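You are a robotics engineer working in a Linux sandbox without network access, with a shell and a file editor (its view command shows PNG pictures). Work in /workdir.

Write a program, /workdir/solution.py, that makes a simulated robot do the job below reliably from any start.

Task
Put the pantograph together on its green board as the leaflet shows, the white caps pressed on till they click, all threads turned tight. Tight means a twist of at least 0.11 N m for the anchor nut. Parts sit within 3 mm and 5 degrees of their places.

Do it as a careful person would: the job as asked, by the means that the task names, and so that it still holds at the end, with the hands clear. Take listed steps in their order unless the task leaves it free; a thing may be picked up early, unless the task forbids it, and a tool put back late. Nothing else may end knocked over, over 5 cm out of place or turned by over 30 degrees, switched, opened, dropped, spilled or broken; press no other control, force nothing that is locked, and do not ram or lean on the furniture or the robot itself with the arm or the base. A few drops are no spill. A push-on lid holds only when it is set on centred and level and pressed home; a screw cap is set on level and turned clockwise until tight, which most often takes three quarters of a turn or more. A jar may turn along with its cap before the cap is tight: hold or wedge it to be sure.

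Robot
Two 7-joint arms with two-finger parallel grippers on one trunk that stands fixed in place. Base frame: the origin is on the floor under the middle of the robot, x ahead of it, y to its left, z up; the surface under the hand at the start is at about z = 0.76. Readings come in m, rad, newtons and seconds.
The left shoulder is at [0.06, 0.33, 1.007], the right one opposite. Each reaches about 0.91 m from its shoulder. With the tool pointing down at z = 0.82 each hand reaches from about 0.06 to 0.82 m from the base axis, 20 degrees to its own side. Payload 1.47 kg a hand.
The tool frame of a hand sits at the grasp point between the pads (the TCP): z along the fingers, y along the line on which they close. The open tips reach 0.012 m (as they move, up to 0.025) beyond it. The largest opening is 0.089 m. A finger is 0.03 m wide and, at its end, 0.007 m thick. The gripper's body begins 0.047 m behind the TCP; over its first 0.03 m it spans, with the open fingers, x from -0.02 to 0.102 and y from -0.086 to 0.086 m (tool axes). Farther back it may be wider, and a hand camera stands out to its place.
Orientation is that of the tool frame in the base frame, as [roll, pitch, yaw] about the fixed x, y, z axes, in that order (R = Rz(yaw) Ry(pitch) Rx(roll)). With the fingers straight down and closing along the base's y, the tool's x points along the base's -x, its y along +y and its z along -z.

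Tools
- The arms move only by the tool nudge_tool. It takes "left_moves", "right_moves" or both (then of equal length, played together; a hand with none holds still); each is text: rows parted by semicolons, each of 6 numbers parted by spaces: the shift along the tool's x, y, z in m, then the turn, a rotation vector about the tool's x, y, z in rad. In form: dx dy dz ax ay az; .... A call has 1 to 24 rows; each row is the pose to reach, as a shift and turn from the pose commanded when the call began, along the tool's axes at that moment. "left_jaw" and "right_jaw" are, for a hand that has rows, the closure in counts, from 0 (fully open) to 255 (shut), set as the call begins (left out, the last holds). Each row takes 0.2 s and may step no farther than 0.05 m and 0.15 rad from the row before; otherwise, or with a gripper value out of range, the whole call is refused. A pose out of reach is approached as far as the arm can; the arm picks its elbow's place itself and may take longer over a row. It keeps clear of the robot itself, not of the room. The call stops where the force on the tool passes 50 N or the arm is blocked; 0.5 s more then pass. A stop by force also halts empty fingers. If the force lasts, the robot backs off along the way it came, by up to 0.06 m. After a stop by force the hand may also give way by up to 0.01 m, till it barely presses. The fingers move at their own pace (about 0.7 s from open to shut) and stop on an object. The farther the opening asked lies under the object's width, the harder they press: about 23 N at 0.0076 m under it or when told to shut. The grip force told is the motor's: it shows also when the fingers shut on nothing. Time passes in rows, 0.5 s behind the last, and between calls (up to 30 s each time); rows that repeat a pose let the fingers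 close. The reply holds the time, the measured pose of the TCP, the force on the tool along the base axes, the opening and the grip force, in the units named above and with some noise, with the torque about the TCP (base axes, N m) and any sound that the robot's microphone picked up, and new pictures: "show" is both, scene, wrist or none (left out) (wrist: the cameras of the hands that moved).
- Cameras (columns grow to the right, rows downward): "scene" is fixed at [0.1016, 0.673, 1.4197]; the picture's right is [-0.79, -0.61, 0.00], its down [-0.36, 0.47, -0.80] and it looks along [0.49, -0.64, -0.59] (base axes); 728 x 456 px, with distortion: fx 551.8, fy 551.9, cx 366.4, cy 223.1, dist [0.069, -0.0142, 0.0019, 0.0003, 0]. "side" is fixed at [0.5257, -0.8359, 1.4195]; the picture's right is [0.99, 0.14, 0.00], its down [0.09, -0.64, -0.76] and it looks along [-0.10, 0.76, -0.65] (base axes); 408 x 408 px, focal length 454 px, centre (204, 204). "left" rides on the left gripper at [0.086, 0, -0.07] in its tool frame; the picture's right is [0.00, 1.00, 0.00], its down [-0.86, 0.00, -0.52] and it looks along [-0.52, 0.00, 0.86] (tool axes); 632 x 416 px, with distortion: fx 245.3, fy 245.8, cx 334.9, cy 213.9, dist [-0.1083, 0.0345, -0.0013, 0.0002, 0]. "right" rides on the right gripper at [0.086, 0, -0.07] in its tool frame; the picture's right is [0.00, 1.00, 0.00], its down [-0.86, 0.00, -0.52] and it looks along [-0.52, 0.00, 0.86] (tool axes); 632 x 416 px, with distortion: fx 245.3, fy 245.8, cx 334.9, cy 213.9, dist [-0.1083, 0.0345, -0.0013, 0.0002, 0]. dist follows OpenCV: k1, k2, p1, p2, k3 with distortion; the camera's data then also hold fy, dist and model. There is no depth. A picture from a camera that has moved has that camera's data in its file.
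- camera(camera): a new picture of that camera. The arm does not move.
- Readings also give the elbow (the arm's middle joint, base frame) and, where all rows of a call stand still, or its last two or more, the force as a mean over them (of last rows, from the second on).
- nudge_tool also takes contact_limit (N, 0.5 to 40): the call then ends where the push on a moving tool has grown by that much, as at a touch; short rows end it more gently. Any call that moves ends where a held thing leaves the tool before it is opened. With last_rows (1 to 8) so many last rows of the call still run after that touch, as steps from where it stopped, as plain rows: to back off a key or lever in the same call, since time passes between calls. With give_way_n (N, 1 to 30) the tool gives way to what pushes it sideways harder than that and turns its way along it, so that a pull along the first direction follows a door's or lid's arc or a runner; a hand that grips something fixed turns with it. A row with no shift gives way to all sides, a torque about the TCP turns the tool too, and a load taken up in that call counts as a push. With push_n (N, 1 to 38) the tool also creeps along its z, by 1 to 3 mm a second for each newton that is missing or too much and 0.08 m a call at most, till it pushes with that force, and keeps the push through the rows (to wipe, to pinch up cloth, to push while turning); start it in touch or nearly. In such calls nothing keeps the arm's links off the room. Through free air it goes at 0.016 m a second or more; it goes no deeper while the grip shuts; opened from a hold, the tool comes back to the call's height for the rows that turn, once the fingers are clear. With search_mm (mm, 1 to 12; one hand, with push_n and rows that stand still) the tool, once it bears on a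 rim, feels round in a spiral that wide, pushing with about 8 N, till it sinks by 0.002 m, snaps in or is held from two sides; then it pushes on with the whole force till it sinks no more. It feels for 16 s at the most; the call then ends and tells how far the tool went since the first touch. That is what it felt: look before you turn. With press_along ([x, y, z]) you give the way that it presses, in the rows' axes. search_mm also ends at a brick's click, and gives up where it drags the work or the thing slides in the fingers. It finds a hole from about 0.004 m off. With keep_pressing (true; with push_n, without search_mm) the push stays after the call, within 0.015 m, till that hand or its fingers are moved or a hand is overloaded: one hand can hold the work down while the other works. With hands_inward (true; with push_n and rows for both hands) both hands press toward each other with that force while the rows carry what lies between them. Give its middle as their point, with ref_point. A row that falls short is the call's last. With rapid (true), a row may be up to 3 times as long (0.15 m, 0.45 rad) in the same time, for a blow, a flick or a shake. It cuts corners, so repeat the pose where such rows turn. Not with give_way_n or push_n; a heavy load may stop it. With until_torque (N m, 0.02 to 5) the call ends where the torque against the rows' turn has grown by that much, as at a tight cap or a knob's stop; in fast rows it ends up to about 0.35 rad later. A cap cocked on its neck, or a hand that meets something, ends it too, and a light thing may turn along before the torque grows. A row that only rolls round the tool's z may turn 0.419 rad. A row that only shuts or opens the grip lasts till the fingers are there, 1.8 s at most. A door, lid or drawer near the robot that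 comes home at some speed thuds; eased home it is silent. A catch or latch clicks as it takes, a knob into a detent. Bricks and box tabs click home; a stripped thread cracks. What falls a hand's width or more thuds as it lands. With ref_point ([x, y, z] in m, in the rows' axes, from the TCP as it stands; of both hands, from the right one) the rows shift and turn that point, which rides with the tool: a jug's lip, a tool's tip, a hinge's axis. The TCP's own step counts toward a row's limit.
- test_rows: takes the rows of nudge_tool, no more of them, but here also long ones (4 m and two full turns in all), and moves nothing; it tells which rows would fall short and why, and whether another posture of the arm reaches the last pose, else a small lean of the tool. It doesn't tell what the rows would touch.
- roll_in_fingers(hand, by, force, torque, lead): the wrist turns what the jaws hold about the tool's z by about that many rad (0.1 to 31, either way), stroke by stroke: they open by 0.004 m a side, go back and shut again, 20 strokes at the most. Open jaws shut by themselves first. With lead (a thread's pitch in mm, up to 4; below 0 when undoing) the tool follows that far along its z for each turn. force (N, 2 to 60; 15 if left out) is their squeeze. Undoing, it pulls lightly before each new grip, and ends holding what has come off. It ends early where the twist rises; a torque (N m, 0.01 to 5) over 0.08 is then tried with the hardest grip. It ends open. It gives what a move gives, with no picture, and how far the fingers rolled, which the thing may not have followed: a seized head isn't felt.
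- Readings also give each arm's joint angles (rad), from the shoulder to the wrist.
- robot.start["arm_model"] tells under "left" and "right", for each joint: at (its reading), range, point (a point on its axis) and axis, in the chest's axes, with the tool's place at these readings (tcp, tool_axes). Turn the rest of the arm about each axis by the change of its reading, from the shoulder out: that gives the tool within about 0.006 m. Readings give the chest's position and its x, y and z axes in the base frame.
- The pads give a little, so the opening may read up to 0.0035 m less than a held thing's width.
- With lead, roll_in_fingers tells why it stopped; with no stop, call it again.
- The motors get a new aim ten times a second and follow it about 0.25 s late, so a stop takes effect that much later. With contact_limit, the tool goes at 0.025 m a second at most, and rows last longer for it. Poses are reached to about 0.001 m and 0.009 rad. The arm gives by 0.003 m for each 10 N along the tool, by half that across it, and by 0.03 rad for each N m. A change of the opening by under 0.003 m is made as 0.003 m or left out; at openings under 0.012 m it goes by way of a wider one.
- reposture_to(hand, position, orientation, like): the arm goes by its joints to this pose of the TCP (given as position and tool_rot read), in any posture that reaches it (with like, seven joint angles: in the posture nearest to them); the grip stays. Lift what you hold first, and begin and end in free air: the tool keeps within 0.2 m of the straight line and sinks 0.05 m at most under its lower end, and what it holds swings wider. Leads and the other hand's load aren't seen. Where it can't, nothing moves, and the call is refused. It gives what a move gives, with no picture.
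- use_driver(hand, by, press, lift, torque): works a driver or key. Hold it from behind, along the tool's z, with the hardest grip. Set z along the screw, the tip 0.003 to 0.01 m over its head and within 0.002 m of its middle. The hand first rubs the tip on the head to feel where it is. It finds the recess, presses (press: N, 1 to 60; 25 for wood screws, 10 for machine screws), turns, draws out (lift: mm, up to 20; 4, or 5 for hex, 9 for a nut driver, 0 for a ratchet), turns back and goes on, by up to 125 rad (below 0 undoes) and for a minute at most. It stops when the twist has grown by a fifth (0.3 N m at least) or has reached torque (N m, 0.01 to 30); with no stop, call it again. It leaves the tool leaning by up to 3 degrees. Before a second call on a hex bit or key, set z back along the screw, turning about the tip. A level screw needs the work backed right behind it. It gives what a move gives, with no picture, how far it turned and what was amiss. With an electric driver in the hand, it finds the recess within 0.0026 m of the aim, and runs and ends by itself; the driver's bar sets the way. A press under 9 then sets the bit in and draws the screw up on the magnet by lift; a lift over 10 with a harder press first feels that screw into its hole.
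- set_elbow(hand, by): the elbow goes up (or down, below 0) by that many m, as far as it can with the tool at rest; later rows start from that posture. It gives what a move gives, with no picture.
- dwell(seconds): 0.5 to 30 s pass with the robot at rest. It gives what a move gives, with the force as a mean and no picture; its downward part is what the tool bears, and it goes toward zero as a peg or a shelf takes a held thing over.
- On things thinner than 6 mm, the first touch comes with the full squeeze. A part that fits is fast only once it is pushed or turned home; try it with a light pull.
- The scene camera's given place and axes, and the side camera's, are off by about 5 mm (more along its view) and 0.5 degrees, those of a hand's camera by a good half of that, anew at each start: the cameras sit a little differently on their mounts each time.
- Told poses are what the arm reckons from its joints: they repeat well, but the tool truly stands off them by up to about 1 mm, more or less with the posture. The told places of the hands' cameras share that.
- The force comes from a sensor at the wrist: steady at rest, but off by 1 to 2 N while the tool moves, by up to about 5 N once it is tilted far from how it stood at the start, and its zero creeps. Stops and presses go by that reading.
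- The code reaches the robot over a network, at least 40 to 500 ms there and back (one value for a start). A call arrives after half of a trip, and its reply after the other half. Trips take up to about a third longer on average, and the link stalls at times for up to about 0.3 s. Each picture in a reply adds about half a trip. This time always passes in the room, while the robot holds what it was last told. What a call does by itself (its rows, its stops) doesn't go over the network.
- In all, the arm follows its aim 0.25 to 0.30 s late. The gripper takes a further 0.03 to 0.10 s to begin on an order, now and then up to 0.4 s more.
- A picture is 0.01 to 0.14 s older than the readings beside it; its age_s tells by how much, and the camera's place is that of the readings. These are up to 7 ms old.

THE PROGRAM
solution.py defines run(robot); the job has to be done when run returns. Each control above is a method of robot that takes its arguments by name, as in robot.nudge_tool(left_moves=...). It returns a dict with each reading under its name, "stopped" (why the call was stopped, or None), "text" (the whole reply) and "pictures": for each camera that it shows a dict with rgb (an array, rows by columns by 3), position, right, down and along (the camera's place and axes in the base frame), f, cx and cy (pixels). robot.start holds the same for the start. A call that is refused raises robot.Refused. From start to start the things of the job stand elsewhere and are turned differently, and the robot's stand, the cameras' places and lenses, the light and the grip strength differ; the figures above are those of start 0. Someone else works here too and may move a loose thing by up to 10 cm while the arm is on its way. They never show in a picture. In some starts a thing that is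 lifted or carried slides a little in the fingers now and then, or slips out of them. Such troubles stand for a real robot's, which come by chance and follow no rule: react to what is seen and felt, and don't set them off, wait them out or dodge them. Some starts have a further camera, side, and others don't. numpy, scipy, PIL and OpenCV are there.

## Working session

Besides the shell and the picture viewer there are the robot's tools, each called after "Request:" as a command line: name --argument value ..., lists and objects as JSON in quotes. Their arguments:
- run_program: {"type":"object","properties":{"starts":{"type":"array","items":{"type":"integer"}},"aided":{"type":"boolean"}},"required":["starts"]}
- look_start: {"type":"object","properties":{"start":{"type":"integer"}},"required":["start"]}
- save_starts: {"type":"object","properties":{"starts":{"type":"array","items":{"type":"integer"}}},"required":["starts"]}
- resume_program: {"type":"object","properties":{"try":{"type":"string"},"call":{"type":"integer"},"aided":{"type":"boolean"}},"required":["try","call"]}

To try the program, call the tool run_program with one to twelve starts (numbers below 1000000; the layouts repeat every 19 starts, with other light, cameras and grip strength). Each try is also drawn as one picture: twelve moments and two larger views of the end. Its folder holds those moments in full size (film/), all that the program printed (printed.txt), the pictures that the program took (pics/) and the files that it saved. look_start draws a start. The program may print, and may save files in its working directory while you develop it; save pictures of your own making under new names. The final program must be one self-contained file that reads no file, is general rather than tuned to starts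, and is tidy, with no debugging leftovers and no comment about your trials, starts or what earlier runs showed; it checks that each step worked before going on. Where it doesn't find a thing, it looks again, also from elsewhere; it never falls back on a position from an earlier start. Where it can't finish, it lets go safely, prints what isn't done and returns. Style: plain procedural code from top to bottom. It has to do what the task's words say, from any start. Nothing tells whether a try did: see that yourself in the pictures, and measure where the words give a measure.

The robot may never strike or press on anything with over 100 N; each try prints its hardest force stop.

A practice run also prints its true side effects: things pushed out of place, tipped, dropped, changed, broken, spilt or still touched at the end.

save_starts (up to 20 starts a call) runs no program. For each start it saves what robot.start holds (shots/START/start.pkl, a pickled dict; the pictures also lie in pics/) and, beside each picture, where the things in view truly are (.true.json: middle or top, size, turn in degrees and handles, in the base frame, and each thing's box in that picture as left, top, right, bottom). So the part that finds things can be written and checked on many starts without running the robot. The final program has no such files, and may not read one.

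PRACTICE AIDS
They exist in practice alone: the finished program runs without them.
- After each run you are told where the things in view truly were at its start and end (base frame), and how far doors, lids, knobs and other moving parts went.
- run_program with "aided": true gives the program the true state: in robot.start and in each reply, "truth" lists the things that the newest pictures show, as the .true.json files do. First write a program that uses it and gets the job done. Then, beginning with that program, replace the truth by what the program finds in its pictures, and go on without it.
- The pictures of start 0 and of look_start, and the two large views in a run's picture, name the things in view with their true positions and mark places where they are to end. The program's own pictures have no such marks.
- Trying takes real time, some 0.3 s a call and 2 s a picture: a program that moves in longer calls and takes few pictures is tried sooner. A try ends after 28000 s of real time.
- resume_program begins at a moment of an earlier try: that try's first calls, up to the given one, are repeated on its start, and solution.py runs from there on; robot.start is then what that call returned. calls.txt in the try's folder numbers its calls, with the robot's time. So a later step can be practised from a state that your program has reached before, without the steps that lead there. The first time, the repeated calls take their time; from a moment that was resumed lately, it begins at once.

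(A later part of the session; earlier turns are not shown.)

Request:
run_program --starts '[58,59,61,68,70,73,74]' --aided true

```text
start 58: the program ran to its end; ended at 1497 s after 365 calls; force stops 0; side effects: none; picture: runs/031_start58/film.png
truly, at the start (base frame, m): setting board middle [0.581, -0.076, 0.778], turned -90.0 degrees; pivot foot middle [0.636, -0.338, 0.782], turned 151.0 degrees; pivot foot middle [0.459, -0.443, 0.782], turned -30.0 degrees; pivot foot middle [0.542, -0.439, 0.782], turned 18.0 degrees; tracer foot middle [0.68, -0.412, 0.782], turned 171.0 degrees; long arm middle [0.569, 0.308, 0.776], turned 3.0 degrees; long arm middle [0.572, 0.258, 0.776], turned 3.0 degrees; short arm middle [0.574, 0.208, 0.776], turned 3.0 degrees; short arm middle [0.576, 0.158, 0.776], turned 3.0 degrees; lead holder middle [0.433, -0.317, 0.771], turned -82.0 degrees; ring weight middle [0.584, -0.293, 0.771], turned -168.0 degrees; pivot cap middle [0.511, -0.328, 0.772], turned 162.0 degrees; pivot cap middle [0.581, -0.482, 0.766], turned -101.0 degrees; pivot cap middle [0.705, -0.31, 0.772], turned -30.0 degrees; pivot cap middle [0.458, -0.264, 0.77], turned -145.0 degrees; anchor nut middle [0.58, -0.401, 0.772], turned 179.0 degrees
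truly, at the end (base frame, m): setting board middle [0.581, -0.076, 0.778], turned -90.0 degrees; pivot foot middle [0.664, -0.075, 0.783], turned -60.0 degrees; pivot foot middle [0.584, -0.011, 0.783], turned 21.0 degrees; pivot foot middle [0.584, -0.141, 0.783], turned 42.0 degrees; tracer foot middle [0.504, -0.076, 0.783], turned -155.0 degrees; long arm middle [0.584, -0.141, 0.788], turned -141.0 degrees; long arm middle [0.583, -0.011, 0.783], turned -39.0 degrees; short arm middle [0.544, -0.043, 0.788], turned 39.0 degrees; short arm middle [0.544, -0.108, 0.783], turned -39.0 degrees; lead holder middle [0.504, -0.206, 0.798], turned 94.0 degrees; ring weight middle [0.504, -0.206, 0.813], turned -163.0 degrees; pivot cap middle [0.664, -0.075, 0.798], turned 166.0 degrees; pivot cap middle [0.584, -0.141, 0.798], turned 5.0 degrees; pivot cap middle [0.584, -0.011, 0.798], turned -3.0 degrees; pivot cap middle [0.504, -0.076, 0.798], turned 145.0 degrees; anchor nut middle [0.503, 0.053, 0.792], turned -113.0 degrees
nut: a nut is not where it was seen
The pantograph is put together.
cpu 143 wall 803 sim 1496.8 pictures 216 calls 365

start 59: the program ran to its end; ended at 1527 s after 401 calls; force stops 0; side effects: none; picture: runs/031_start59/film.png
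truly, at the start (base frame, m): setting board middle [0.495, -0.027, 0.778], turned -88.0 degrees; pivot foot middle [0.461, -0.225, 0.782], turned 120.0 degrees; pivot foot middle [0.508, -0.228, 0.782], turned 116.0 degrees; pivot foot middle [0.525, -0.287, 0.782], turned 57.0 degrees; tracer foot middle [0.608, -0.251, 0.782], turned 149.0 degrees; long arm middle [0.531, 0.351, 0.776], turned -2.0 degrees; long arm middle [0.529, 0.301, 0.776], turned -2.0 degrees; short arm middle [0.527, 0.251, 0.776], turned -2.0 degrees; short arm middle [0.525, 0.201, 0.776], turned -2.0 degrees; lead holder middle [0.64, -0.412, 0.773], turned -109.0 degrees; ring weight middle [0.562, -0.355, 0.771], turned -84.0 degrees; pivot cap middle [0.42, -0.433, 0.766], turned 158.0 degrees; pivot cap middle [0.405, -0.29, 0.772], turned 93.0 degrees; pivot cap middle [0.568, -0.416, 0.772], turned 12.0 degrees; pivot cap middle [0.412, -0.235, 0.772], turned -155.0 degrees; anchor nut middle [0.444, -0.389, 0.772], turned -128.0 degrees
truly, at the end (base frame, m): setting board middle [0.496, -0.028, 0.778], turned -88.0 degrees; pivot foot middle [0.58, -0.025, 0.783], turned 131.0 degrees; pivot foot middle [0.501, -0.092, 0.783], turned 137.0 degrees; pivot foot middle [0.498, 0.038, 0.783], turned 93.0 degrees; tracer foot middle [0.42, -0.03, 0.783], turned -179.0 degrees; long arm middle [0.502, -0.092, 0.788], turned 40.0 degrees; long arm middle [0.498, 0.038, 0.783], turned -38.0 degrees; short arm middle [0.459, 0.004, 0.788], turned 41.0 degrees; short arm middle [0.46, -0.061, 0.783], turned -38.0 degrees; lead holder middle [0.424, -0.16, 0.798], turned 147.0 degrees; ring weight middle [0.424, -0.159, 0.813], turned -47.0 degrees; pivot cap middle [0.42, -0.03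, 0.798], turned -67.0 degrees; pivot cap middle [0.498, 0.038, 0.798], turned 141.0 degrees; pivot cap middle [0.501, -0.092, 0.798], turned 50.0 degrees; pivot cap middle [0.58, -0.025, 0.798], turned 178.0 degrees; anchor nut middle [0.416, 0.1, 0.792], turned -80.0 degrees
cap left: a cap is not where it was seen
The pantograph is put together.
cpu 145 wall 855 sim 1527.3 pictures 222 calls 401

start 61: the program ran to its end; ended at 1522 s after 382 calls; force stops 0; side effects: none; picture: runs/031_start61/film.png
truly, at the start (base frame, m): setting board middle [0.654, 0.028, 0.778], turned -89.0 degrees; pivot foot middle [0.768, -0.268, 0.782], turned -100.0 degrees; pivot foot middle [0.528, -0.266, 0.778], turned 120.0 degrees; pivot foot middle [0.611, -0.173, 0.782], turned -141.0 degrees; tracer foot middle [0.753, -0.314, 0.782], turned 104.0 degrees; long arm middle [0.651, 0.394, 0.776], turned 0.0 degrees; long arm middle [0.651, 0.344, 0.776], turned 0.0 degrees; short arm middle [0.651, 0.294, 0.776], turned 0.0 degrees; short arm middle [0.65, 0.244, 0.776], turned 0.0 degrees; lead holder middle [0.566, -0.329, 0.773], turned 34.0 degrees; ring weight middle [0.801, -0.208, 0.771], turned 61.0 degrees; pivot cap middle [0.631, -0.363, 0.772], turned 1.0 degrees; pivot cap middle [0.558, -0.182, 0.772], turned 162.0 degrees; pivot cap middle [0.645, -0.217, 0.772], turned -96.0 degrees; pivot cap middle [0.709, -0.189, 0.772], turned -137.0 degrees; anchor nut middle [0.694, -0.251, 0.772], turned -100.0 degrees
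truly, at the end (base frame, m): setting board middle [0.652, 0.028, 0.778], turned -88.0 degrees; pivot foot middle [0.657, -0.037, 0.783], turned -67.0 degrees; pivot foot middle [0.653, 0.093, 0.783], turned 177.0 degrees; pivot foot middle [0.735, 0.031, 0.783], turned -124.0 degrees; tracer foot middle [0.575, 0.026, 0.783], turned 136.0 degrees; long arm middle [0.657, -0.037, 0.788], turned 41.0 degrees; long arm middle [0.653, 0.093, 0.783], turned -37.0 degrees; short arm middle [0.614, 0.06, 0.788], turned 41.0 degrees; short arm middle [0.616, -0.006, 0.783], turned -38.0 degrees; lead holder middle [0.579, -0.104, 0.798], turned 33.0 degrees; ring weight middle [0.58, -0.105, 0.813], turned 84.0 degrees; pivot cap middle [0.575, 0.026, 0.798], turned 28.0 degrees; pivot cap middle [0.657, -0.037, 0.798], turned -177.0 degrees; pivot cap middle [0.735, 0.031, 0.798], turned -85.0 degrees; pivot cap middle [0.653, 0.093, 0.798], turned -113.0 degrees; anchor nut middle [0.571, 0.156, 0.792], turned -102.0 degrees
nut: a nut is not where it was seen
ring: a part slipped out of the right hand
The pantograph is put together.
cpu 124 wall 792 sim 1522.1 pictures 232 calls 382

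start 68: the program ran to its end; ended at 1666 s after 440 calls; force stops 0; side effects: none; picture: runs/031_start68/film.png
truly, at the start (base frame, m): setting board middle [0.518, -0.022, 0.778], turned -88.0 degrees; pivot foot middle [0.568, -0.401, 0.782], turned -158.0 degrees; pivot foot middle [0.478, -0.21, 0.779], turned -54.0 degrees; pivot foot middle [0.616, -0.316, 0.782], turned -105.0 degrees; tracer foot middle [0.45, -0.434, 0.778], turned -115.0 degrees; long arm middle [0.516, 0.351, 0.776], turned 0.0 degrees; long arm middle [0.516, 0.301, 0.776], turned 0.0 degrees; short arm middle [0.516, 0.251, 0.776], turned 0.0 degrees; short arm middle [0.516, 0.201, 0.776], turned 0.0 degrees; lead holder middle [0.405, -0.386, 0.773], turned -143.0 degrees; ring weight middle [0.477, -0.357, 0.771], turned -80.0 degrees; pivot cap middle [0.41, -0.252, 0.772], turned -45.0 degrees; pivot cap middle [0.64, -0.426, 0.77], turned -70.0 degrees; pivot cap middle [0.376, -0.327, 0.769], turned -87.0 degrees; pivot cap middle [0.483, -0.292, 0.772], turned 3.0 degrees; anchor nut middle [0.519, -0.415, 0.772], turned 148.0 degrees
truly, at the end (base frame, m): setting board middle [0.518, -0.023, 0.778], turned -88.0 degrees; pivot foot middle [0.524, -0.087, 0.783], turned -117.0 degrees; pivot foot middle [0.602, -0.019, 0.783], turned -106.0 degrees; pivot foot middle [0.519, 0.043, 0.783], turned -61.0 degrees; tracer foot middle [0.442, -0.025, 0.783], turned 25.0 degrees; long arm middle [0.524, -0.087, 0.788], turned 41.0 degrees; long arm middle [0.52, 0.043, 0.783], turned -37.0 degrees; short arm middle [0.481, 0.009, 0.788], turned 41.0 degrees; short arm middle [0.483, -0.056, 0.783], turned -37.0 degrees; lead holder middle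 [0.447, -0.155, 0.798], turned 131.0 degrees; ring weight middle [0.447, -0.155, 0.813], turned -18.0 degrees; pivot cap middle [0.602, -0.019, 0.798], turned -21.0 degrees; pivot cap middle [0.524, -0.087, 0.798], turned 9.0 degrees; pivot cap middle [0.442, -0.025, 0.798], turned 149.0 degrees; pivot cap middle [0.519, 0.043, 0.798], turned 29.0 degrees; anchor nut middle [0.437, 0.105, 0.792], turned -158.0 degrees
The right arm keeps its posture: it found no way there; nothing moved
The right arm keeps its posture: it found no way there; nothing moved
The pantograph is put together.
cpu 371 wall 1116 sim 1666.0 pictures 223 calls 438

start 70: the program ran to its end; ended at 1569 s after 383 calls; force stops 0; side effects: none; picture: runs/031_start70/film.png
truly, at the start (base frame, m): setting board middle [0.661, 0.071, 0.778], turned -86.0 degrees; pivot foot middle [0.763, -0.175, 0.782], turned 14.0 degrees; pivot foot middle [0.55, -0.195, 0.782], turned 122.0 degrees; pivot foot middle [0.678, -0.294, 0.782], turned -15.0 degrees; tracer foot middle [0.809, -0.162, 0.782], turned -108.0 degrees; long arm middle [0.677, 0.441, 0.776], turned -3.0 degrees; long arm middle [0.674, 0.391, 0.776], turned -3.0 degrees; short arm middle [0.671, 0.341, 0.776], turned -3.0 degrees; short arm middle [0.669, 0.291, 0.776], turned -3.0 degrees; lead holder middle [0.528, -0.145, 0.767], turned -16.0 degrees; ring weight middle [0.63, -0.134, 0.771], turned -73.0 degrees; pivot cap middle [0.757, -0.262, 0.772], turned -72.0 degrees; pivot cap middle [0.641, -0.2, 0.772], turned -18.0 degrees; pivot cap middle [0.541, -0.259, 0.772], turned 163.0 degrees; pivot cap middle [0.633, -0.242, 0.772], turned 96.0 degrees; anchor nut middle [0.717, -0.202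, 0.772], turned -131.0 degrees
truly, at the end (base frame, m): setting board middle [0.661, 0.071, 0.778], turned -86.0 degrees; pivot foot middle [0.744, 0.078, 0.783], turned 32.0 degrees; pivot foot middle [0.659, 0.137, 0.783], turned 159.0 degrees; pivot foot middle [0.669, 0.007, 0.783], turned 9.0 degrees; tracer foot middle [0.584, 0.065, 0.783], turned -93.0 degrees; long arm middle [0.669, 0.008, 0.788], turned 43.0 degrees; long arm middle [0.659, 0.137, 0.783], turned -34.0 degrees; short arm middle [0.626, 0.036, 0.783], turned -34.0 degrees; short arm middle [0.621, 0.101, 0.788], turned 44.0 degrees; lead holder middle [0.594, -0.063, 0.798], turned 125.0 degrees; ring weight middle [0.594, -0.063, 0.813], turned -38.0 degrees; pivot cap middle [0.669, 0.007, 0.798], turned -41.0 degrees; pivot cap middle [0.744, 0.078, 0.798], turned -3.0 degrees; pivot cap middle [0.659, 0.137, 0.798], turned -104.0 degrees; pivot cap middle [0.584, 0.065, 0.798], turned 146.0 degrees; anchor nut middle [0.574, 0.195, 0.792], turned -82.0 degrees
foot left: a foot is not where it was seen
The pantograph is put together.
cpu 152 wall 838 sim 1569.1 pictures 216 calls 383

start 73: the program ran to its end; ended at 1290 s after 324 calls; force stops 0; side effects: none; picture: runs/031_start73/film.png
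truly, at the start (base frame, m): setting board middle [0.61, 0.067, 0.778], turned -87.0 degrees; pivot foot middle [0.753, -0.169, 0.782], turned -80.0 degrees; pivot foot middle [0.728, -0.255, 0.782], turned -126.0 degrees; pivot foot middle [0.567, -0.333, 0.776], turned -34.0 degrees; tracer foot middle [0.504, -0.237, 0.782], turned 153.0 degrees; long arm middle [0.615, 0.451, 0.776], turned 5.0 degrees; long arm middle [0.619, 0.401, 0.776], turned 5.0 degrees; short arm middle [0.623, 0.351, 0.776], turned 5.0 degrees; short arm middle [0.627, 0.301, 0.776], turned 5.0 degrees; lead holder middle [0.543, -0.286, 0.773], turned 47.0 degrees; ring weight middle [0.671, -0.147, 0.771], turned -85.0 degrees; pivot cap middle [0.753, -0.216, 0.772], turned 81.0 degrees; pivot cap middle [0.668, -0.188, 0.772], turned 57.0 degrees; pivot cap middle [0.739, -0.331, 0.766], turned 47.0 degrees; pivot cap middle [0.579, -0.148, 0.772], turned 138.0 degrees; anchor nut middle [0.515, -0.194, 0.772], turned 101.0 degrees
truly, at the end (base frame, m): setting board middle [0.61, 0.067, 0.778], turned -87.0 degrees; pivot foot middle [0.609, 0.132, 0.783], turned -50.0 degrees; pivot foot middle [0.692, 0.072, 0.783], turned -87.0 degrees; pivot foot middle [0.617, 0.002, 0.783], turned 41.0 degrees; tracer foot middle [0.533, 0.063, 0.783], turned 155.0 degrees; long arm middle [0.616, 0.002, 0.788], turned 43.0 degrees; long arm middle [0.609, 0.132, 0.783], turned -36.0 degrees; short arm middle [0.571, 0.097, 0.788], turned 42.0 degrees; short arm middle [0.575, 0.032, 0.783], turned -36.0 degrees; lead holder middle [0.541, -0.068, 0.798], turned 155.0 degrees; ring weight middle [0.542, -0.068, 0.813], turned -68.0 degrees; pivot cap middle [0.692, 0.072, 0.798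], turned 95.0 degrees; pivot cap middle [0.617, 0.002, 0.798], turned 20.0 degrees; pivot cap middle [0.533, 0.063, 0.798], turned 99.0 degrees; pivot cap middle [0.609, 0.132, 0.798], turned 165.0 degrees; anchor nut middle [0.525, 0.192, 0.792], turned 133.0 degrees
The pantograph is put together.
cpu 86 wall 664 sim 1289.5 pictures 190 calls 324

start 74: the program did not end by itself; ended at 862 s after 255 calls; force stops 0; side effects: none; picture: runs/031_start74/film.png
truly, at the start (base frame, m): setting board middle [0.516, -0.024, 0.778], turned -88.0 degrees; pivot foot middle [0.672, -0.238, 0.776], turned -109.0 degrees; pivot foot middle [0.412, -0.349, 0.782], turned 175.0 degrees; pivot foot middle [0.65, -0.287, 0.782], turned 130.0 degrees; tracer foot middle [0.463, -0.262, 0.782], turned 45.0 degrees; long arm middle [0.518, 0.345, 0.776], turned -5.0 degrees; long arm middle [0.514, 0.295, 0.776], turned -5.0 degrees; short arm middle [0.51, 0.246, 0.776], turned -5.0 degrees; short arm middle [0.506, 0.196, 0.776], turned -5.0 degrees; lead holder middle [0.457, -0.198, 0.767], turned -66.0 degrees; ring weight middle [0.516, -0.297, 0.771], turned -173.0 degrees; pivot cap middle [0.411, -0.239, 0.772], turned -173.0 degrees; pivot cap middle [0.377, -0.284, 0.766], turned -176.0 degrees; pivot cap middle [0.587, -0.346, 0.772], turned 18.0 degrees; pivot cap middle [0.614, -0.235, 0.772], turned -28.0 degrees; anchor nut middle [0.527, -0.237, 0.772], turned -5.0 degrees
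truly, at the end (base frame, m): setting board middle [0.516, -0.024, 0.778], turned -88.0 degrees; pivot foot middle [0.522, -0.089, 0.783], turned -96.0 degrees; pivot foot middle [0.517, 0.04, 0.783], turned -134.0 degrees; pivot foot middle [0.6, -0.021, 0.783], turned 175.0 degrees; tracer foot middle [0.44, -0.027, 0.783], turned 79.0 degrees; long arm middle [0.522, -0.089, 0.789], turned 41.0 degrees; long arm middle [0.517, 0.041, 0.783], turned -37.0 degrees; short arm middle [0.481, -0.058, 0.783], turned -37.0 degrees; short arm middle [0.479, 0.006, 0.788], turned 41.0 degrees; lead holder middle [0.457, -0.198, 0.767], turned -66.0 degrees; ring weight middle [0.516, -0.297, 0.771], turned -173.0 degrees; pivot cap middle [0.418, -0.292, 0.772], turned 180.0 degrees; pivot cap middle [0.517, 0.04, 0.798], turned -128.0 degrees; pivot cap middle [0.522, -0.089, 0.798], turned 52.0 degrees; pivot cap middle [0.6, -0.021, 0.798], turned 0.0 degrees; anchor nut middle [0.527, -0.237, 0.772], turned -5.0 degrees
cap tracer: a cap has moved
```

```bash
cd /workdir; ls; ls runs | tail -20; ls runs/031_start74 | head -30; tail -20 runs/031_start74/printed.txt; tail -5 runs/031_start74/calls.txt | cut -c1-300; dmesg 2>/dev/null | tail -20; free -m
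```

```text
ba.py
ba1.py
ba2.py
ba_cam.pkl
ba_tool.pkl
bias.py
build.py
calls.py
col.pkl
core.py
dev.py
dev2.py
ds.py
e1.py
e2.py
ed.py
geo.py
held.py
hold.pkl
hold2.py
hold3.py
hold4.py
hold5.pkl
hold5.py
holdp.pkl
k1.pkl
k2.pkl
kin.py
lay
leaf.py
lib0.py
miss.py
mk.py
nt.sh
o1.txt
o2.txt
off.py
old_40_setup.py
out.txt
pics
pr.sh
rl.py
runs
sheet.py
shots
show.py
sim.py
solution.py
src
src_029
st.py
start0
t.py
t2.py
t3.py
t4.py
tmp_stop.py
v
vw.py
why.py
x.py
x2.py
x3.py
x4.py
028_start5
029_start0
029_start12
029_start2
029_start4
029_start5
029_start9
030_start57
030_start62
030_start67
030_start69
030_start71
030_start75
031_start58
031_start59
031_start61
031_start68
031_start70
031_start73
031_start74
calls.txt
film
film.png
notes.txt
pics
printed.txt
solution.py
cap tracer: a cap has moved
251 848.5 s nudge_tool
252 851.6 s nudge_tool
253 855.3 s nudge_tool
254 858.8 s nudge_tool
255 861.6 s nudge_tool
               total        used        free      shared  buff/cache   available
Mem:            3984         362        3433          13         423        3622
Swap:              0           0           0
```

```bash
cd /workdir; wc -l src/*; cat build.py; cat dev2.py; cat tmp_stop.py; cat src/00_head.py src/10_arm.py
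```

```text
  139 src/00_head.py
  181 src/10_arm.py
  144 src/20_camera.py
   43 src/25_colour.py
  133 src/30_board.py
  119 src/50_parts.py
  223 src/55_find.py
  220 src/60_relief.py
  193 src/65_survey.py
  234 src/70_plan.py
  230 src/80_handle.py
   83 src/90_run.py
 1942 total
import glob,sys,re
s=''.join(open(f).read() for f in sorted(glob.glob('/workdir/src/*.py')))
open('/workdir/core.py','w').write(s)
if sys.argv[1:]==['final']:
    s=''.join(l for l in s.splitlines(True) if not l.rstrip().endswith('#D'))
else:
    for f in sys.argv[1:]: s+='\n\n'+open(f).read()
open('/workdir/solution.py','w').write(s.rstrip()+'\n')
import pickle,time,cProfile,pstats,io
np.set_printoptions(precision=3,suppress=True,linewidth=200)
LOG=[];RAW=[];CALLS=[]
def fmt(x):
    if isinstance(x,(float,np.floating)): return '%.2f'%x
    if isinstance(x,np.ndarray): return str(np.round(x,3 if np.abs(x).max()<1.2 and x.size==3 and abs(x.flat[2]-0.78)<0.05 else 1).tolist()).replace(', ',' ')
    if isinstance(x,list): return '['+' '.join(map(fmt,x))+']'
    return str(x)
import builtins
NOTES=open('notes.txt','w')
def note(*a): builtins.print(' '.join(map(fmt,a)),'#%d c%d'%(len(RAW),len(CALLS)),file=NOTES,flush=True)
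def print(*a):
    builtins.print(*a); note('!!',*a)
def keep(tag,x): LOG.append((tag,len(RAW),x))
_last_view=last_view
def last_view(hand):
    v=_last_view(hand)
    p=dict(STATE['reply']['pictures'][hand]); p['rgb']=cv2.imencode('.png',p['rgb'])[1]
    RAW.append(dict(hand=hand,width=v['width'],picture=p,truth=STATE['reply'].get('truth'),t=STATE['reply']['time_s'],board=STATE.get('board'),done=list(STATE['done']),held=STATE['held'] and dict(STATE['held']),call=len(CALLS),loose=[dict(p) for p in STATE['loose']]))
    return v
class Proxy:
    def __init__(s,r): s.r=r; s.start=r.start; s.Refused=r.Refused
    def __getattr__(s,n):
        def f(**k):
            rep=getattr(s.r,n)(**k)
            CALLS.append((n,k,{a:b for a,b in rep.items() if a not in('pictures','truth')},dict(STATE['aim'])))
            return rep
        return f
_run=run
PROFILE=False
def run(robot):
    t=time.process_time(); w=time.time(); pr=cProfile.Profile(time.process_time) if PROFILE else None
    try:
        if pr: pr.enable()
        _run(Proxy(robot))
    finally:
        if pr:
            pr.disable(); s=io.StringIO(); pstats.Stats(pr,stream=s).sort_stats('cumulative').print_stats(70); open('prof.txt','w').write(s.getvalue())
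        print('cpu',round(time.process_time()-t),'wall',round(time.time()-w),'sim',STATE['reply']['time_s'],'pictures',len(RAW),'calls',len(CALLS))
        pickle.dump((LOG,RAW,{k:v for k,v in STATE.items() if k not in("robot","reply","views")},CALLS),open('log.pkl','wb'))
SETBACKS=[]
_survey=survey
def survey():
    SETBACKS.append(1)
    if len(SETBACKS)>6: raise SystemError('too many surveys')
    return _survey()
"""Put the pantograph together on its board, in the order of the leaflet.

Each hand first calibrates its camera on the board. Every part is then looked for,
stood upright if need be, carried to its place, fitted by sight and touch, and checked.
Lengths are in metres and angles in radians, in the robot's base frame.
"""
from functools import lru_cache
from itertools import product

import cv2
import numpy as np
from scipy import ndimage
from scipy.spatial.transform import Rotation

MM = 0.001
UP = np.array([0.0, 0.0, 1.0])
HANDS = ("left", "right")
OTHER = {"left": "right", "right": "left"}

# The board, in its own frame: the origin in the middle of its top, x towards the lettering.
BOARD_HALF = np.array([110, 160]) * MM
BOARD_THICK = 12 * MM
MAT_THICK = 6 * MM
TABLE_Z = 0.76
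LEVELS = TABLE_Z + np.array([0, MAT_THICK, BOARD_THICK])
SPOTS = {name: np.array([x, y, 0]) * MM for name, (x, y) in {
    "anchor": (-77, 130), "left": (3, 65), "top": (83, 0),
    "right": (3, -65), "tracer": (-77, 0), "boss": (-77, -130)}.items()}
RECESSES = ("left", "top", "right", "tracer")
RECESS_RADIUS = 11.65 * MM
RECESS_DEPTH = 5 * MM
POST_RADIUS = 11.3 * MM
ANCHOR_HEIGHT = 9.5 * MM
BOSS_HEIGHT = 14.7 * MM
POSTS = {"anchor": [(0, 9 * MM, 11 * MM), (9 * MM, 25 * MM, 2.4 * MM)], "boss": [(0, 14 * MM, 11 * MM)]}

# The leaflet's steps in order: the part, the spots it goes on, and the height of its middle.
STEPS = {"foot left": ("foot", ["left"], 2), "foot top": ("foot", ["top"], 2),
         "foot right": ("foot", ["right"], 2), "foot tracer": ("tracer", ["tracer"], 2),
         "arm 1": ("long", ["anchor", "left", "top"], 11.5), "arm 2": ("short", ["tracer", "right"], 11.5),
         "arm 3": ("long", ["boss", "right", "top"], 16.7), "arm 4": ("short", ["tracer", "left"], 16.7),
         "cap left": ("cap", ["left"], 25.7), "cap top": ("cap", ["top"], 25.7),
         "cap right": ("cap", ["right"], 25.7), "cap tracer": ("cap", ["tracer"], 25.7),
         "nut": ("nut", ["anchor"], 22.5), "holder": ("holder", ["boss"], 27.1), "ring": ("ring", ["boss"], 40.6)}

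# The hand, in the tool frame.
CAMERA_AT = np.array([0.086, 0.0, -0.07])
CAMERA_AXES = np.array([[0, 1, 0], [-0.85599, 0, -0.51699], [-0.51699, 0, 0.85599]])
FULL_OPENING = 0.0888

STATE = {}
note = keep = lambda *a: None  #D


class Setback(Exception):
    """A step did not go as planned; the text says how."""


class Shortfall(Setback):
    """A hand did not get to a pose."""


# ---------------------------------------------------------------- geometry

def dot(a, b):
    return np.einsum("...k,...k->...", a, b)


def cross(a, b):
    return np.stack([a[..., i] * b[..., j] - a[..., j] * b[..., i] for i, j in ((1, 2), (2, 0), (0, 1))], -1)


def length(vectors):
    return np.sqrt(dot(vectors, vectors))


def unit(vectors):
    return vectors / (length(vectors)[..., None] + 1e-12)


def turn(vector):
    return cv2.Rodrigues(np.asarray(vector, float))[0]


def turn_of(matrix):
    return Rotation.from_matrix(matrix).as_rotvec()


def nearest_turn(matrix):
    u, _, vt = np.linalg.svd(matrix)
    return u @ vt


def swing(a, b):
    """The shortest rotation vector that takes the direction a to b."""
    axis = cross(a, b)
    return unit(axis) * np.arctan2(length(axis), a @ b)


def flat(angle):
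    return np.stack([np.cos(angle), np.sin(angle), np.zeros_like(angle, float)], -1)


def bearing(vector):
    return np.arctan2(vector[..., 1], vector[..., 0])


def wrap(angle):
    return (angle + np.pi) % (2 * np.pi) - np.pi


def tool_axes(heading, lean=0.0):
    """Fingers down, camera side towards the heading; a lean swings the fingers that way."""
    return turn(UP * heading) @ turn([0, -lean, 0]) @ np.diag([1.0, -1.0, -1.0])


def compose(outer, inner):
    """A pose is a place and a matrix of axes. This is the inner pose, carried by the outer one."""
    return outer[0] + outer[1] @ inner[0], outer[1] @ inner[1]


def invert(pose):
    return -pose[0] @ pose[1], pose[1].T


def box_corners(box):
    return np.array([[x, y, z] for x in box[0] for y in box[1] for z in box[2]])


def robust_step(rows, wanted, weights, prior_rows, prior_wanted, scale):
    """Reweighted least squares; also returns which equations are met, and the normal matrix."""
    step = np.zeros(rows.shape[1])
    for _ in range(4):
        trust = weights ** 2 / (1 + ((wanted - rows @ step) * weights / scale) ** 2)
        normal = (rows.T * trust) @ rows + prior_rows.T @ prior_rows
        step = np.linalg.solve(normal, (rows.T * trust) @ wanted + prior_rows.T @ prior_wanted)
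    return step, np.abs(wanted - rows @ step) * weights < 2 * scale, normal


# ---------------------------------------------------------------- the arms

def read_arm(start, hand):
    model = start["arm_model"][hand]
    chest = np.array(start["chest position"], float)
    axes = np.array(start["chest axes"], float)
    return {"at": np.array(model["at"]), "range": np.array(model["range"]),
            "points": np.array(model["point"]) @ axes + chest,
            "axes": unit(np.array(model["axis"]) @ axes),
            "tcp": np.array(model["tcp"]) @ axes + chest,
            "tool": nearest_turn((np.array(model["tool_axes"]) @ axes).T)}


def forward(hand, joints):
    """The tool's pose, and a point and the axis of each joint."""
    arm = STATE["arm"][hand]
    rotation, shift, points, axes = np.eye(3), np.zeros(3), [], []
    for point, axis, angle in zip(arm["points"], arm["axes"], joints - arm["at"]):
        points.append(rotation @ point + shift)
        axes.append(rotation @ axis)
        step = turn(axes[-1] * angle)
        rotation, shift = step @ rotation, step @ (shift - points[-1]) + points[-1]
    return rotation @ arm["tcp"] + shift, rotation @ arm["tool"], np.array(points), np.array(axes)


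def inverse(hand, place, axes, joints):
    """Joint angles near the given ones for a pose, and by how much it is missed."""
    for _ in range(25):
        tcp, tool, points, spins = forward(hand, joints)
        miss = np.r_[place - tcp, 0.3 * cv2.Rodrigues(axes @ tool.T)[0].ravel()]
        if length(miss) < 2e-4:
            break
        jacobian = np.r_[cross(spins, tcp - points).T, 0.3 * spins.T]
        step = jacobian.T @ np.linalg.solve(jacobian @ jacobian.T + 2e-4 * np.eye(6), miss)
        joints = joints + step * min(1.0, 0.5 / np.abs(step).max())
    return joints, length(miss)


def shoulder(hand):
    return STATE["arm"][hand]["points"][0]


def outward(hand, place):
    return bearing(place - shoulder(hand))


def elbow_up(hand, place, axes):
    """The joint angles for a pose with the elbow up, and by how much the pose is missed."""
    heading, side = outward(hand, place - 0.25 * axes[:, 2]), STATE["arm"][hand]["axes"][0][2]
    seed = np.array([side * heading, 0.4, 0, 1.6, 0, 1.1, -side * wrap(bearing(axes[:, 0]) - heading)])
    joints, miss = inverse(hand, place, axes, seed)
    return np.r_[joints[:6], wrap(joints[6])], miss


def strain(hand, place, axes):
    """How near the arm is at a pose to an end stop, a straight elbow or a straight wrist: 0 at ease, 1 too near."""
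    (joints, miss), (low, high) = elbow_up(hand, place, axes), STATE["arm"][hand]["range"].T
    room = min((joints - low).min() - 0.12, (high - joints).min() - 0.12,
               joints[3] - 0.62, joints[5] - 0.2, 2.5 - abs(joints[6]))
    return np.clip(1 - room / 0.2, 0, 1) if miss < MM else 1


def reading(hand, name):
    return np.array(STATE["reply"][f"{hand}_{name}"], float)


def tool_pose(hand):
    return reading(hand, "position"), Rotation.from_euler("xyz", reading(hand, "tool_rot")).as_matrix()


def opening(hand):
    return float(reading(hand, "grip_width"))


def closed_on(hand, width):
    """Whether the fingers stand as they do on a thing of this width, with their pads giving a little."""
    return abs(opening(hand) - width + MM) < 3.5 * MM


def jaw_counts(width):
    widths = [0.0, 0.0076, 0.016, 0.0229, 0.0328, 0.0441, 0.0668, FULL_OPENING]
    return int(round(np.interp(width, widths, [255, 230, 210, 190, 160, 128, 64, 0])))


def tip_reach(width):
    """How far the fingertips stand beyond the TCP; they move on an arc."""
    return np.sqrt(0.055 ** 2 - (0.03547 - (FULL_OPENING - width) / 2) ** 2) - 0.03004


def forget_aim(hand, count=1):
    STATE["aim"][hand] = (*tool_pose(hand), count)


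def send(hand, poses, width=None, **options):
    """One call through a list of poses. The commanded pose, which the rows start from,
    is not told, so it is kept as a running mean of where the tool lands when it is free."""
    start, frame, count = STATE["aim"][hand]
    rows = [np.r_[(place - start) @ frame, turn_of(frame.T @ axes)] for place, axes in poses]
    options[f"{hand}_moves"] = "; ".join(" ".join(f"{v:.5f}" for v in row) for row in rows)
    if width is not None:
        options[f"{hand}_jaw"] = jaw_counts(width)
    reply = STATE["reply"] = STATE["robot"].nudge_tool(**options)
    STATE["clicks"] += "snap" in reply["text"] or "click" in reply["text"]
    (place, axes), (landed, landed_axes) = poses[-1], tool_pose(hand)
    off, twist = landed - place, turn_of(landed_axes @ axes.T)
    free = length(reading(hand, "wrist_force") - STATE["tare"][hand]) < 2.5
    if "push_n" in options or count == 0:
        forget_aim(hand, int(free and length(rows[-1][:3]) > 0.02))
    elif reply["stopped"]:
        forget_aim(hand)
    elif (length(off) > 12 * MM or length(twist) > 0.08) and (free or "contact_limit" not in options):
        forget_aim(hand)
        raise Shortfall(f"the {hand} hand fell short of a pose")
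    else:
        moved, turned = free and length(rows[-1][:3]) > 3 * MM, free and length(rows[-1][3:]) > 0.03
        gain = 1 / (count + 1)
        STATE["aim"][hand] = (place + off * gain * moved, turn(twist * gain * turned) @ axes,
                              min(count + moved, 7))
    if STATE["held"] and ("held thing" in (reply["stopped"] or "") or not closed_on(hand, STATE["held"]["width"])):
        STATE["held"] = None
        raise Setback(f"a part slipped out of the {hand} hand")
    if reply["stopped"] and "contact_limit" not in options:
        raise Setback(f"the {hand} hand was stopped: {reply['stopped']}")
    return reply


def path_to(hand, place, axes, step=0.04):
    """Poses on a straight line; the wrist rolls the way that keeps off its end stop."""
    start, frame, _ = STATE["aim"][hand]
    tip = swing(frame[:, 2], axes[:, 2])
    roll = turn_of((turn(tip) @ frame).T @ axes)[2]

    def between(share):
        return start + (place - start) * share, turn(tip * share) @ frame @ turn(UP * roll * share)

    if length(place - start) > 0.03 or abs(roll) > 0.2:
        joints = reading(hand, "joint angles")
        for share in np.linspace(0.2, 1, 5):
            joints = inverse(hand, *between(share), joints)[0]
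        _, tool, _, spins = forward(hand, joints)
        roll += (wrap(joints[6]) - joints[6]) * np.sign(spins[6] @ tool[:, 2])
    count = int(max(length(place - start) / step, np.hypot(length(tip), roll) / 0.14)) + 1
    return [between((k + 1) / count) for k in range(count)]


def follow(hand, poses, width=None, settle=0, **options):
    """Go through any number of poses; a picture, if asked for, is taken at the last."""
    poses = poses + poses[-1:] * settle
    while True:
        batch, poses = poses[:22], poses[22:]
        reply = send(hand, batch, width, **{k: v for k, v in options.items() if k != "show" or not poses})
        if reply["stopped"] or not poses:
            return reply


def move(hand, place, axes=None, step=0.04, **options):
    """A straight move that must not meet anything, unless it is given a contact limit."""
    axes = STATE["aim"][hand][1] if axes is None else axes
    return follow(hand, path_to(hand, place, axes, step), **options)


def rise(hand, by, **options):
    return move(hand, STATE["aim"][hand][0] + UP * by, step=0.008, **options)


def feel_down(hand, place, axes, force, step=2 * MM, above=UP):
    """Go straight down on a place until the tool is there or is pushed back. Tells whether it was."""
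    heights = np.arange(0, max((STATE["aim"][hand][0] - place) @ above, step) - step / 2, step)[::-1]
    poses = [(place + above * height, axes) for height in heights]
    return bool(follow(hand, poses, settle=2, contact_limit=force)["stopped"])


def hold_still(hand, rows=2, width=None, **options):
    return send(hand, [STATE["aim"][hand][:2]] * rows, width, **options)


def tare(hand):
    """Take the force of a hand at rest in free air as its zero."""
    STATE["tare"][hand] = reading(hand, "wrist_force")
```

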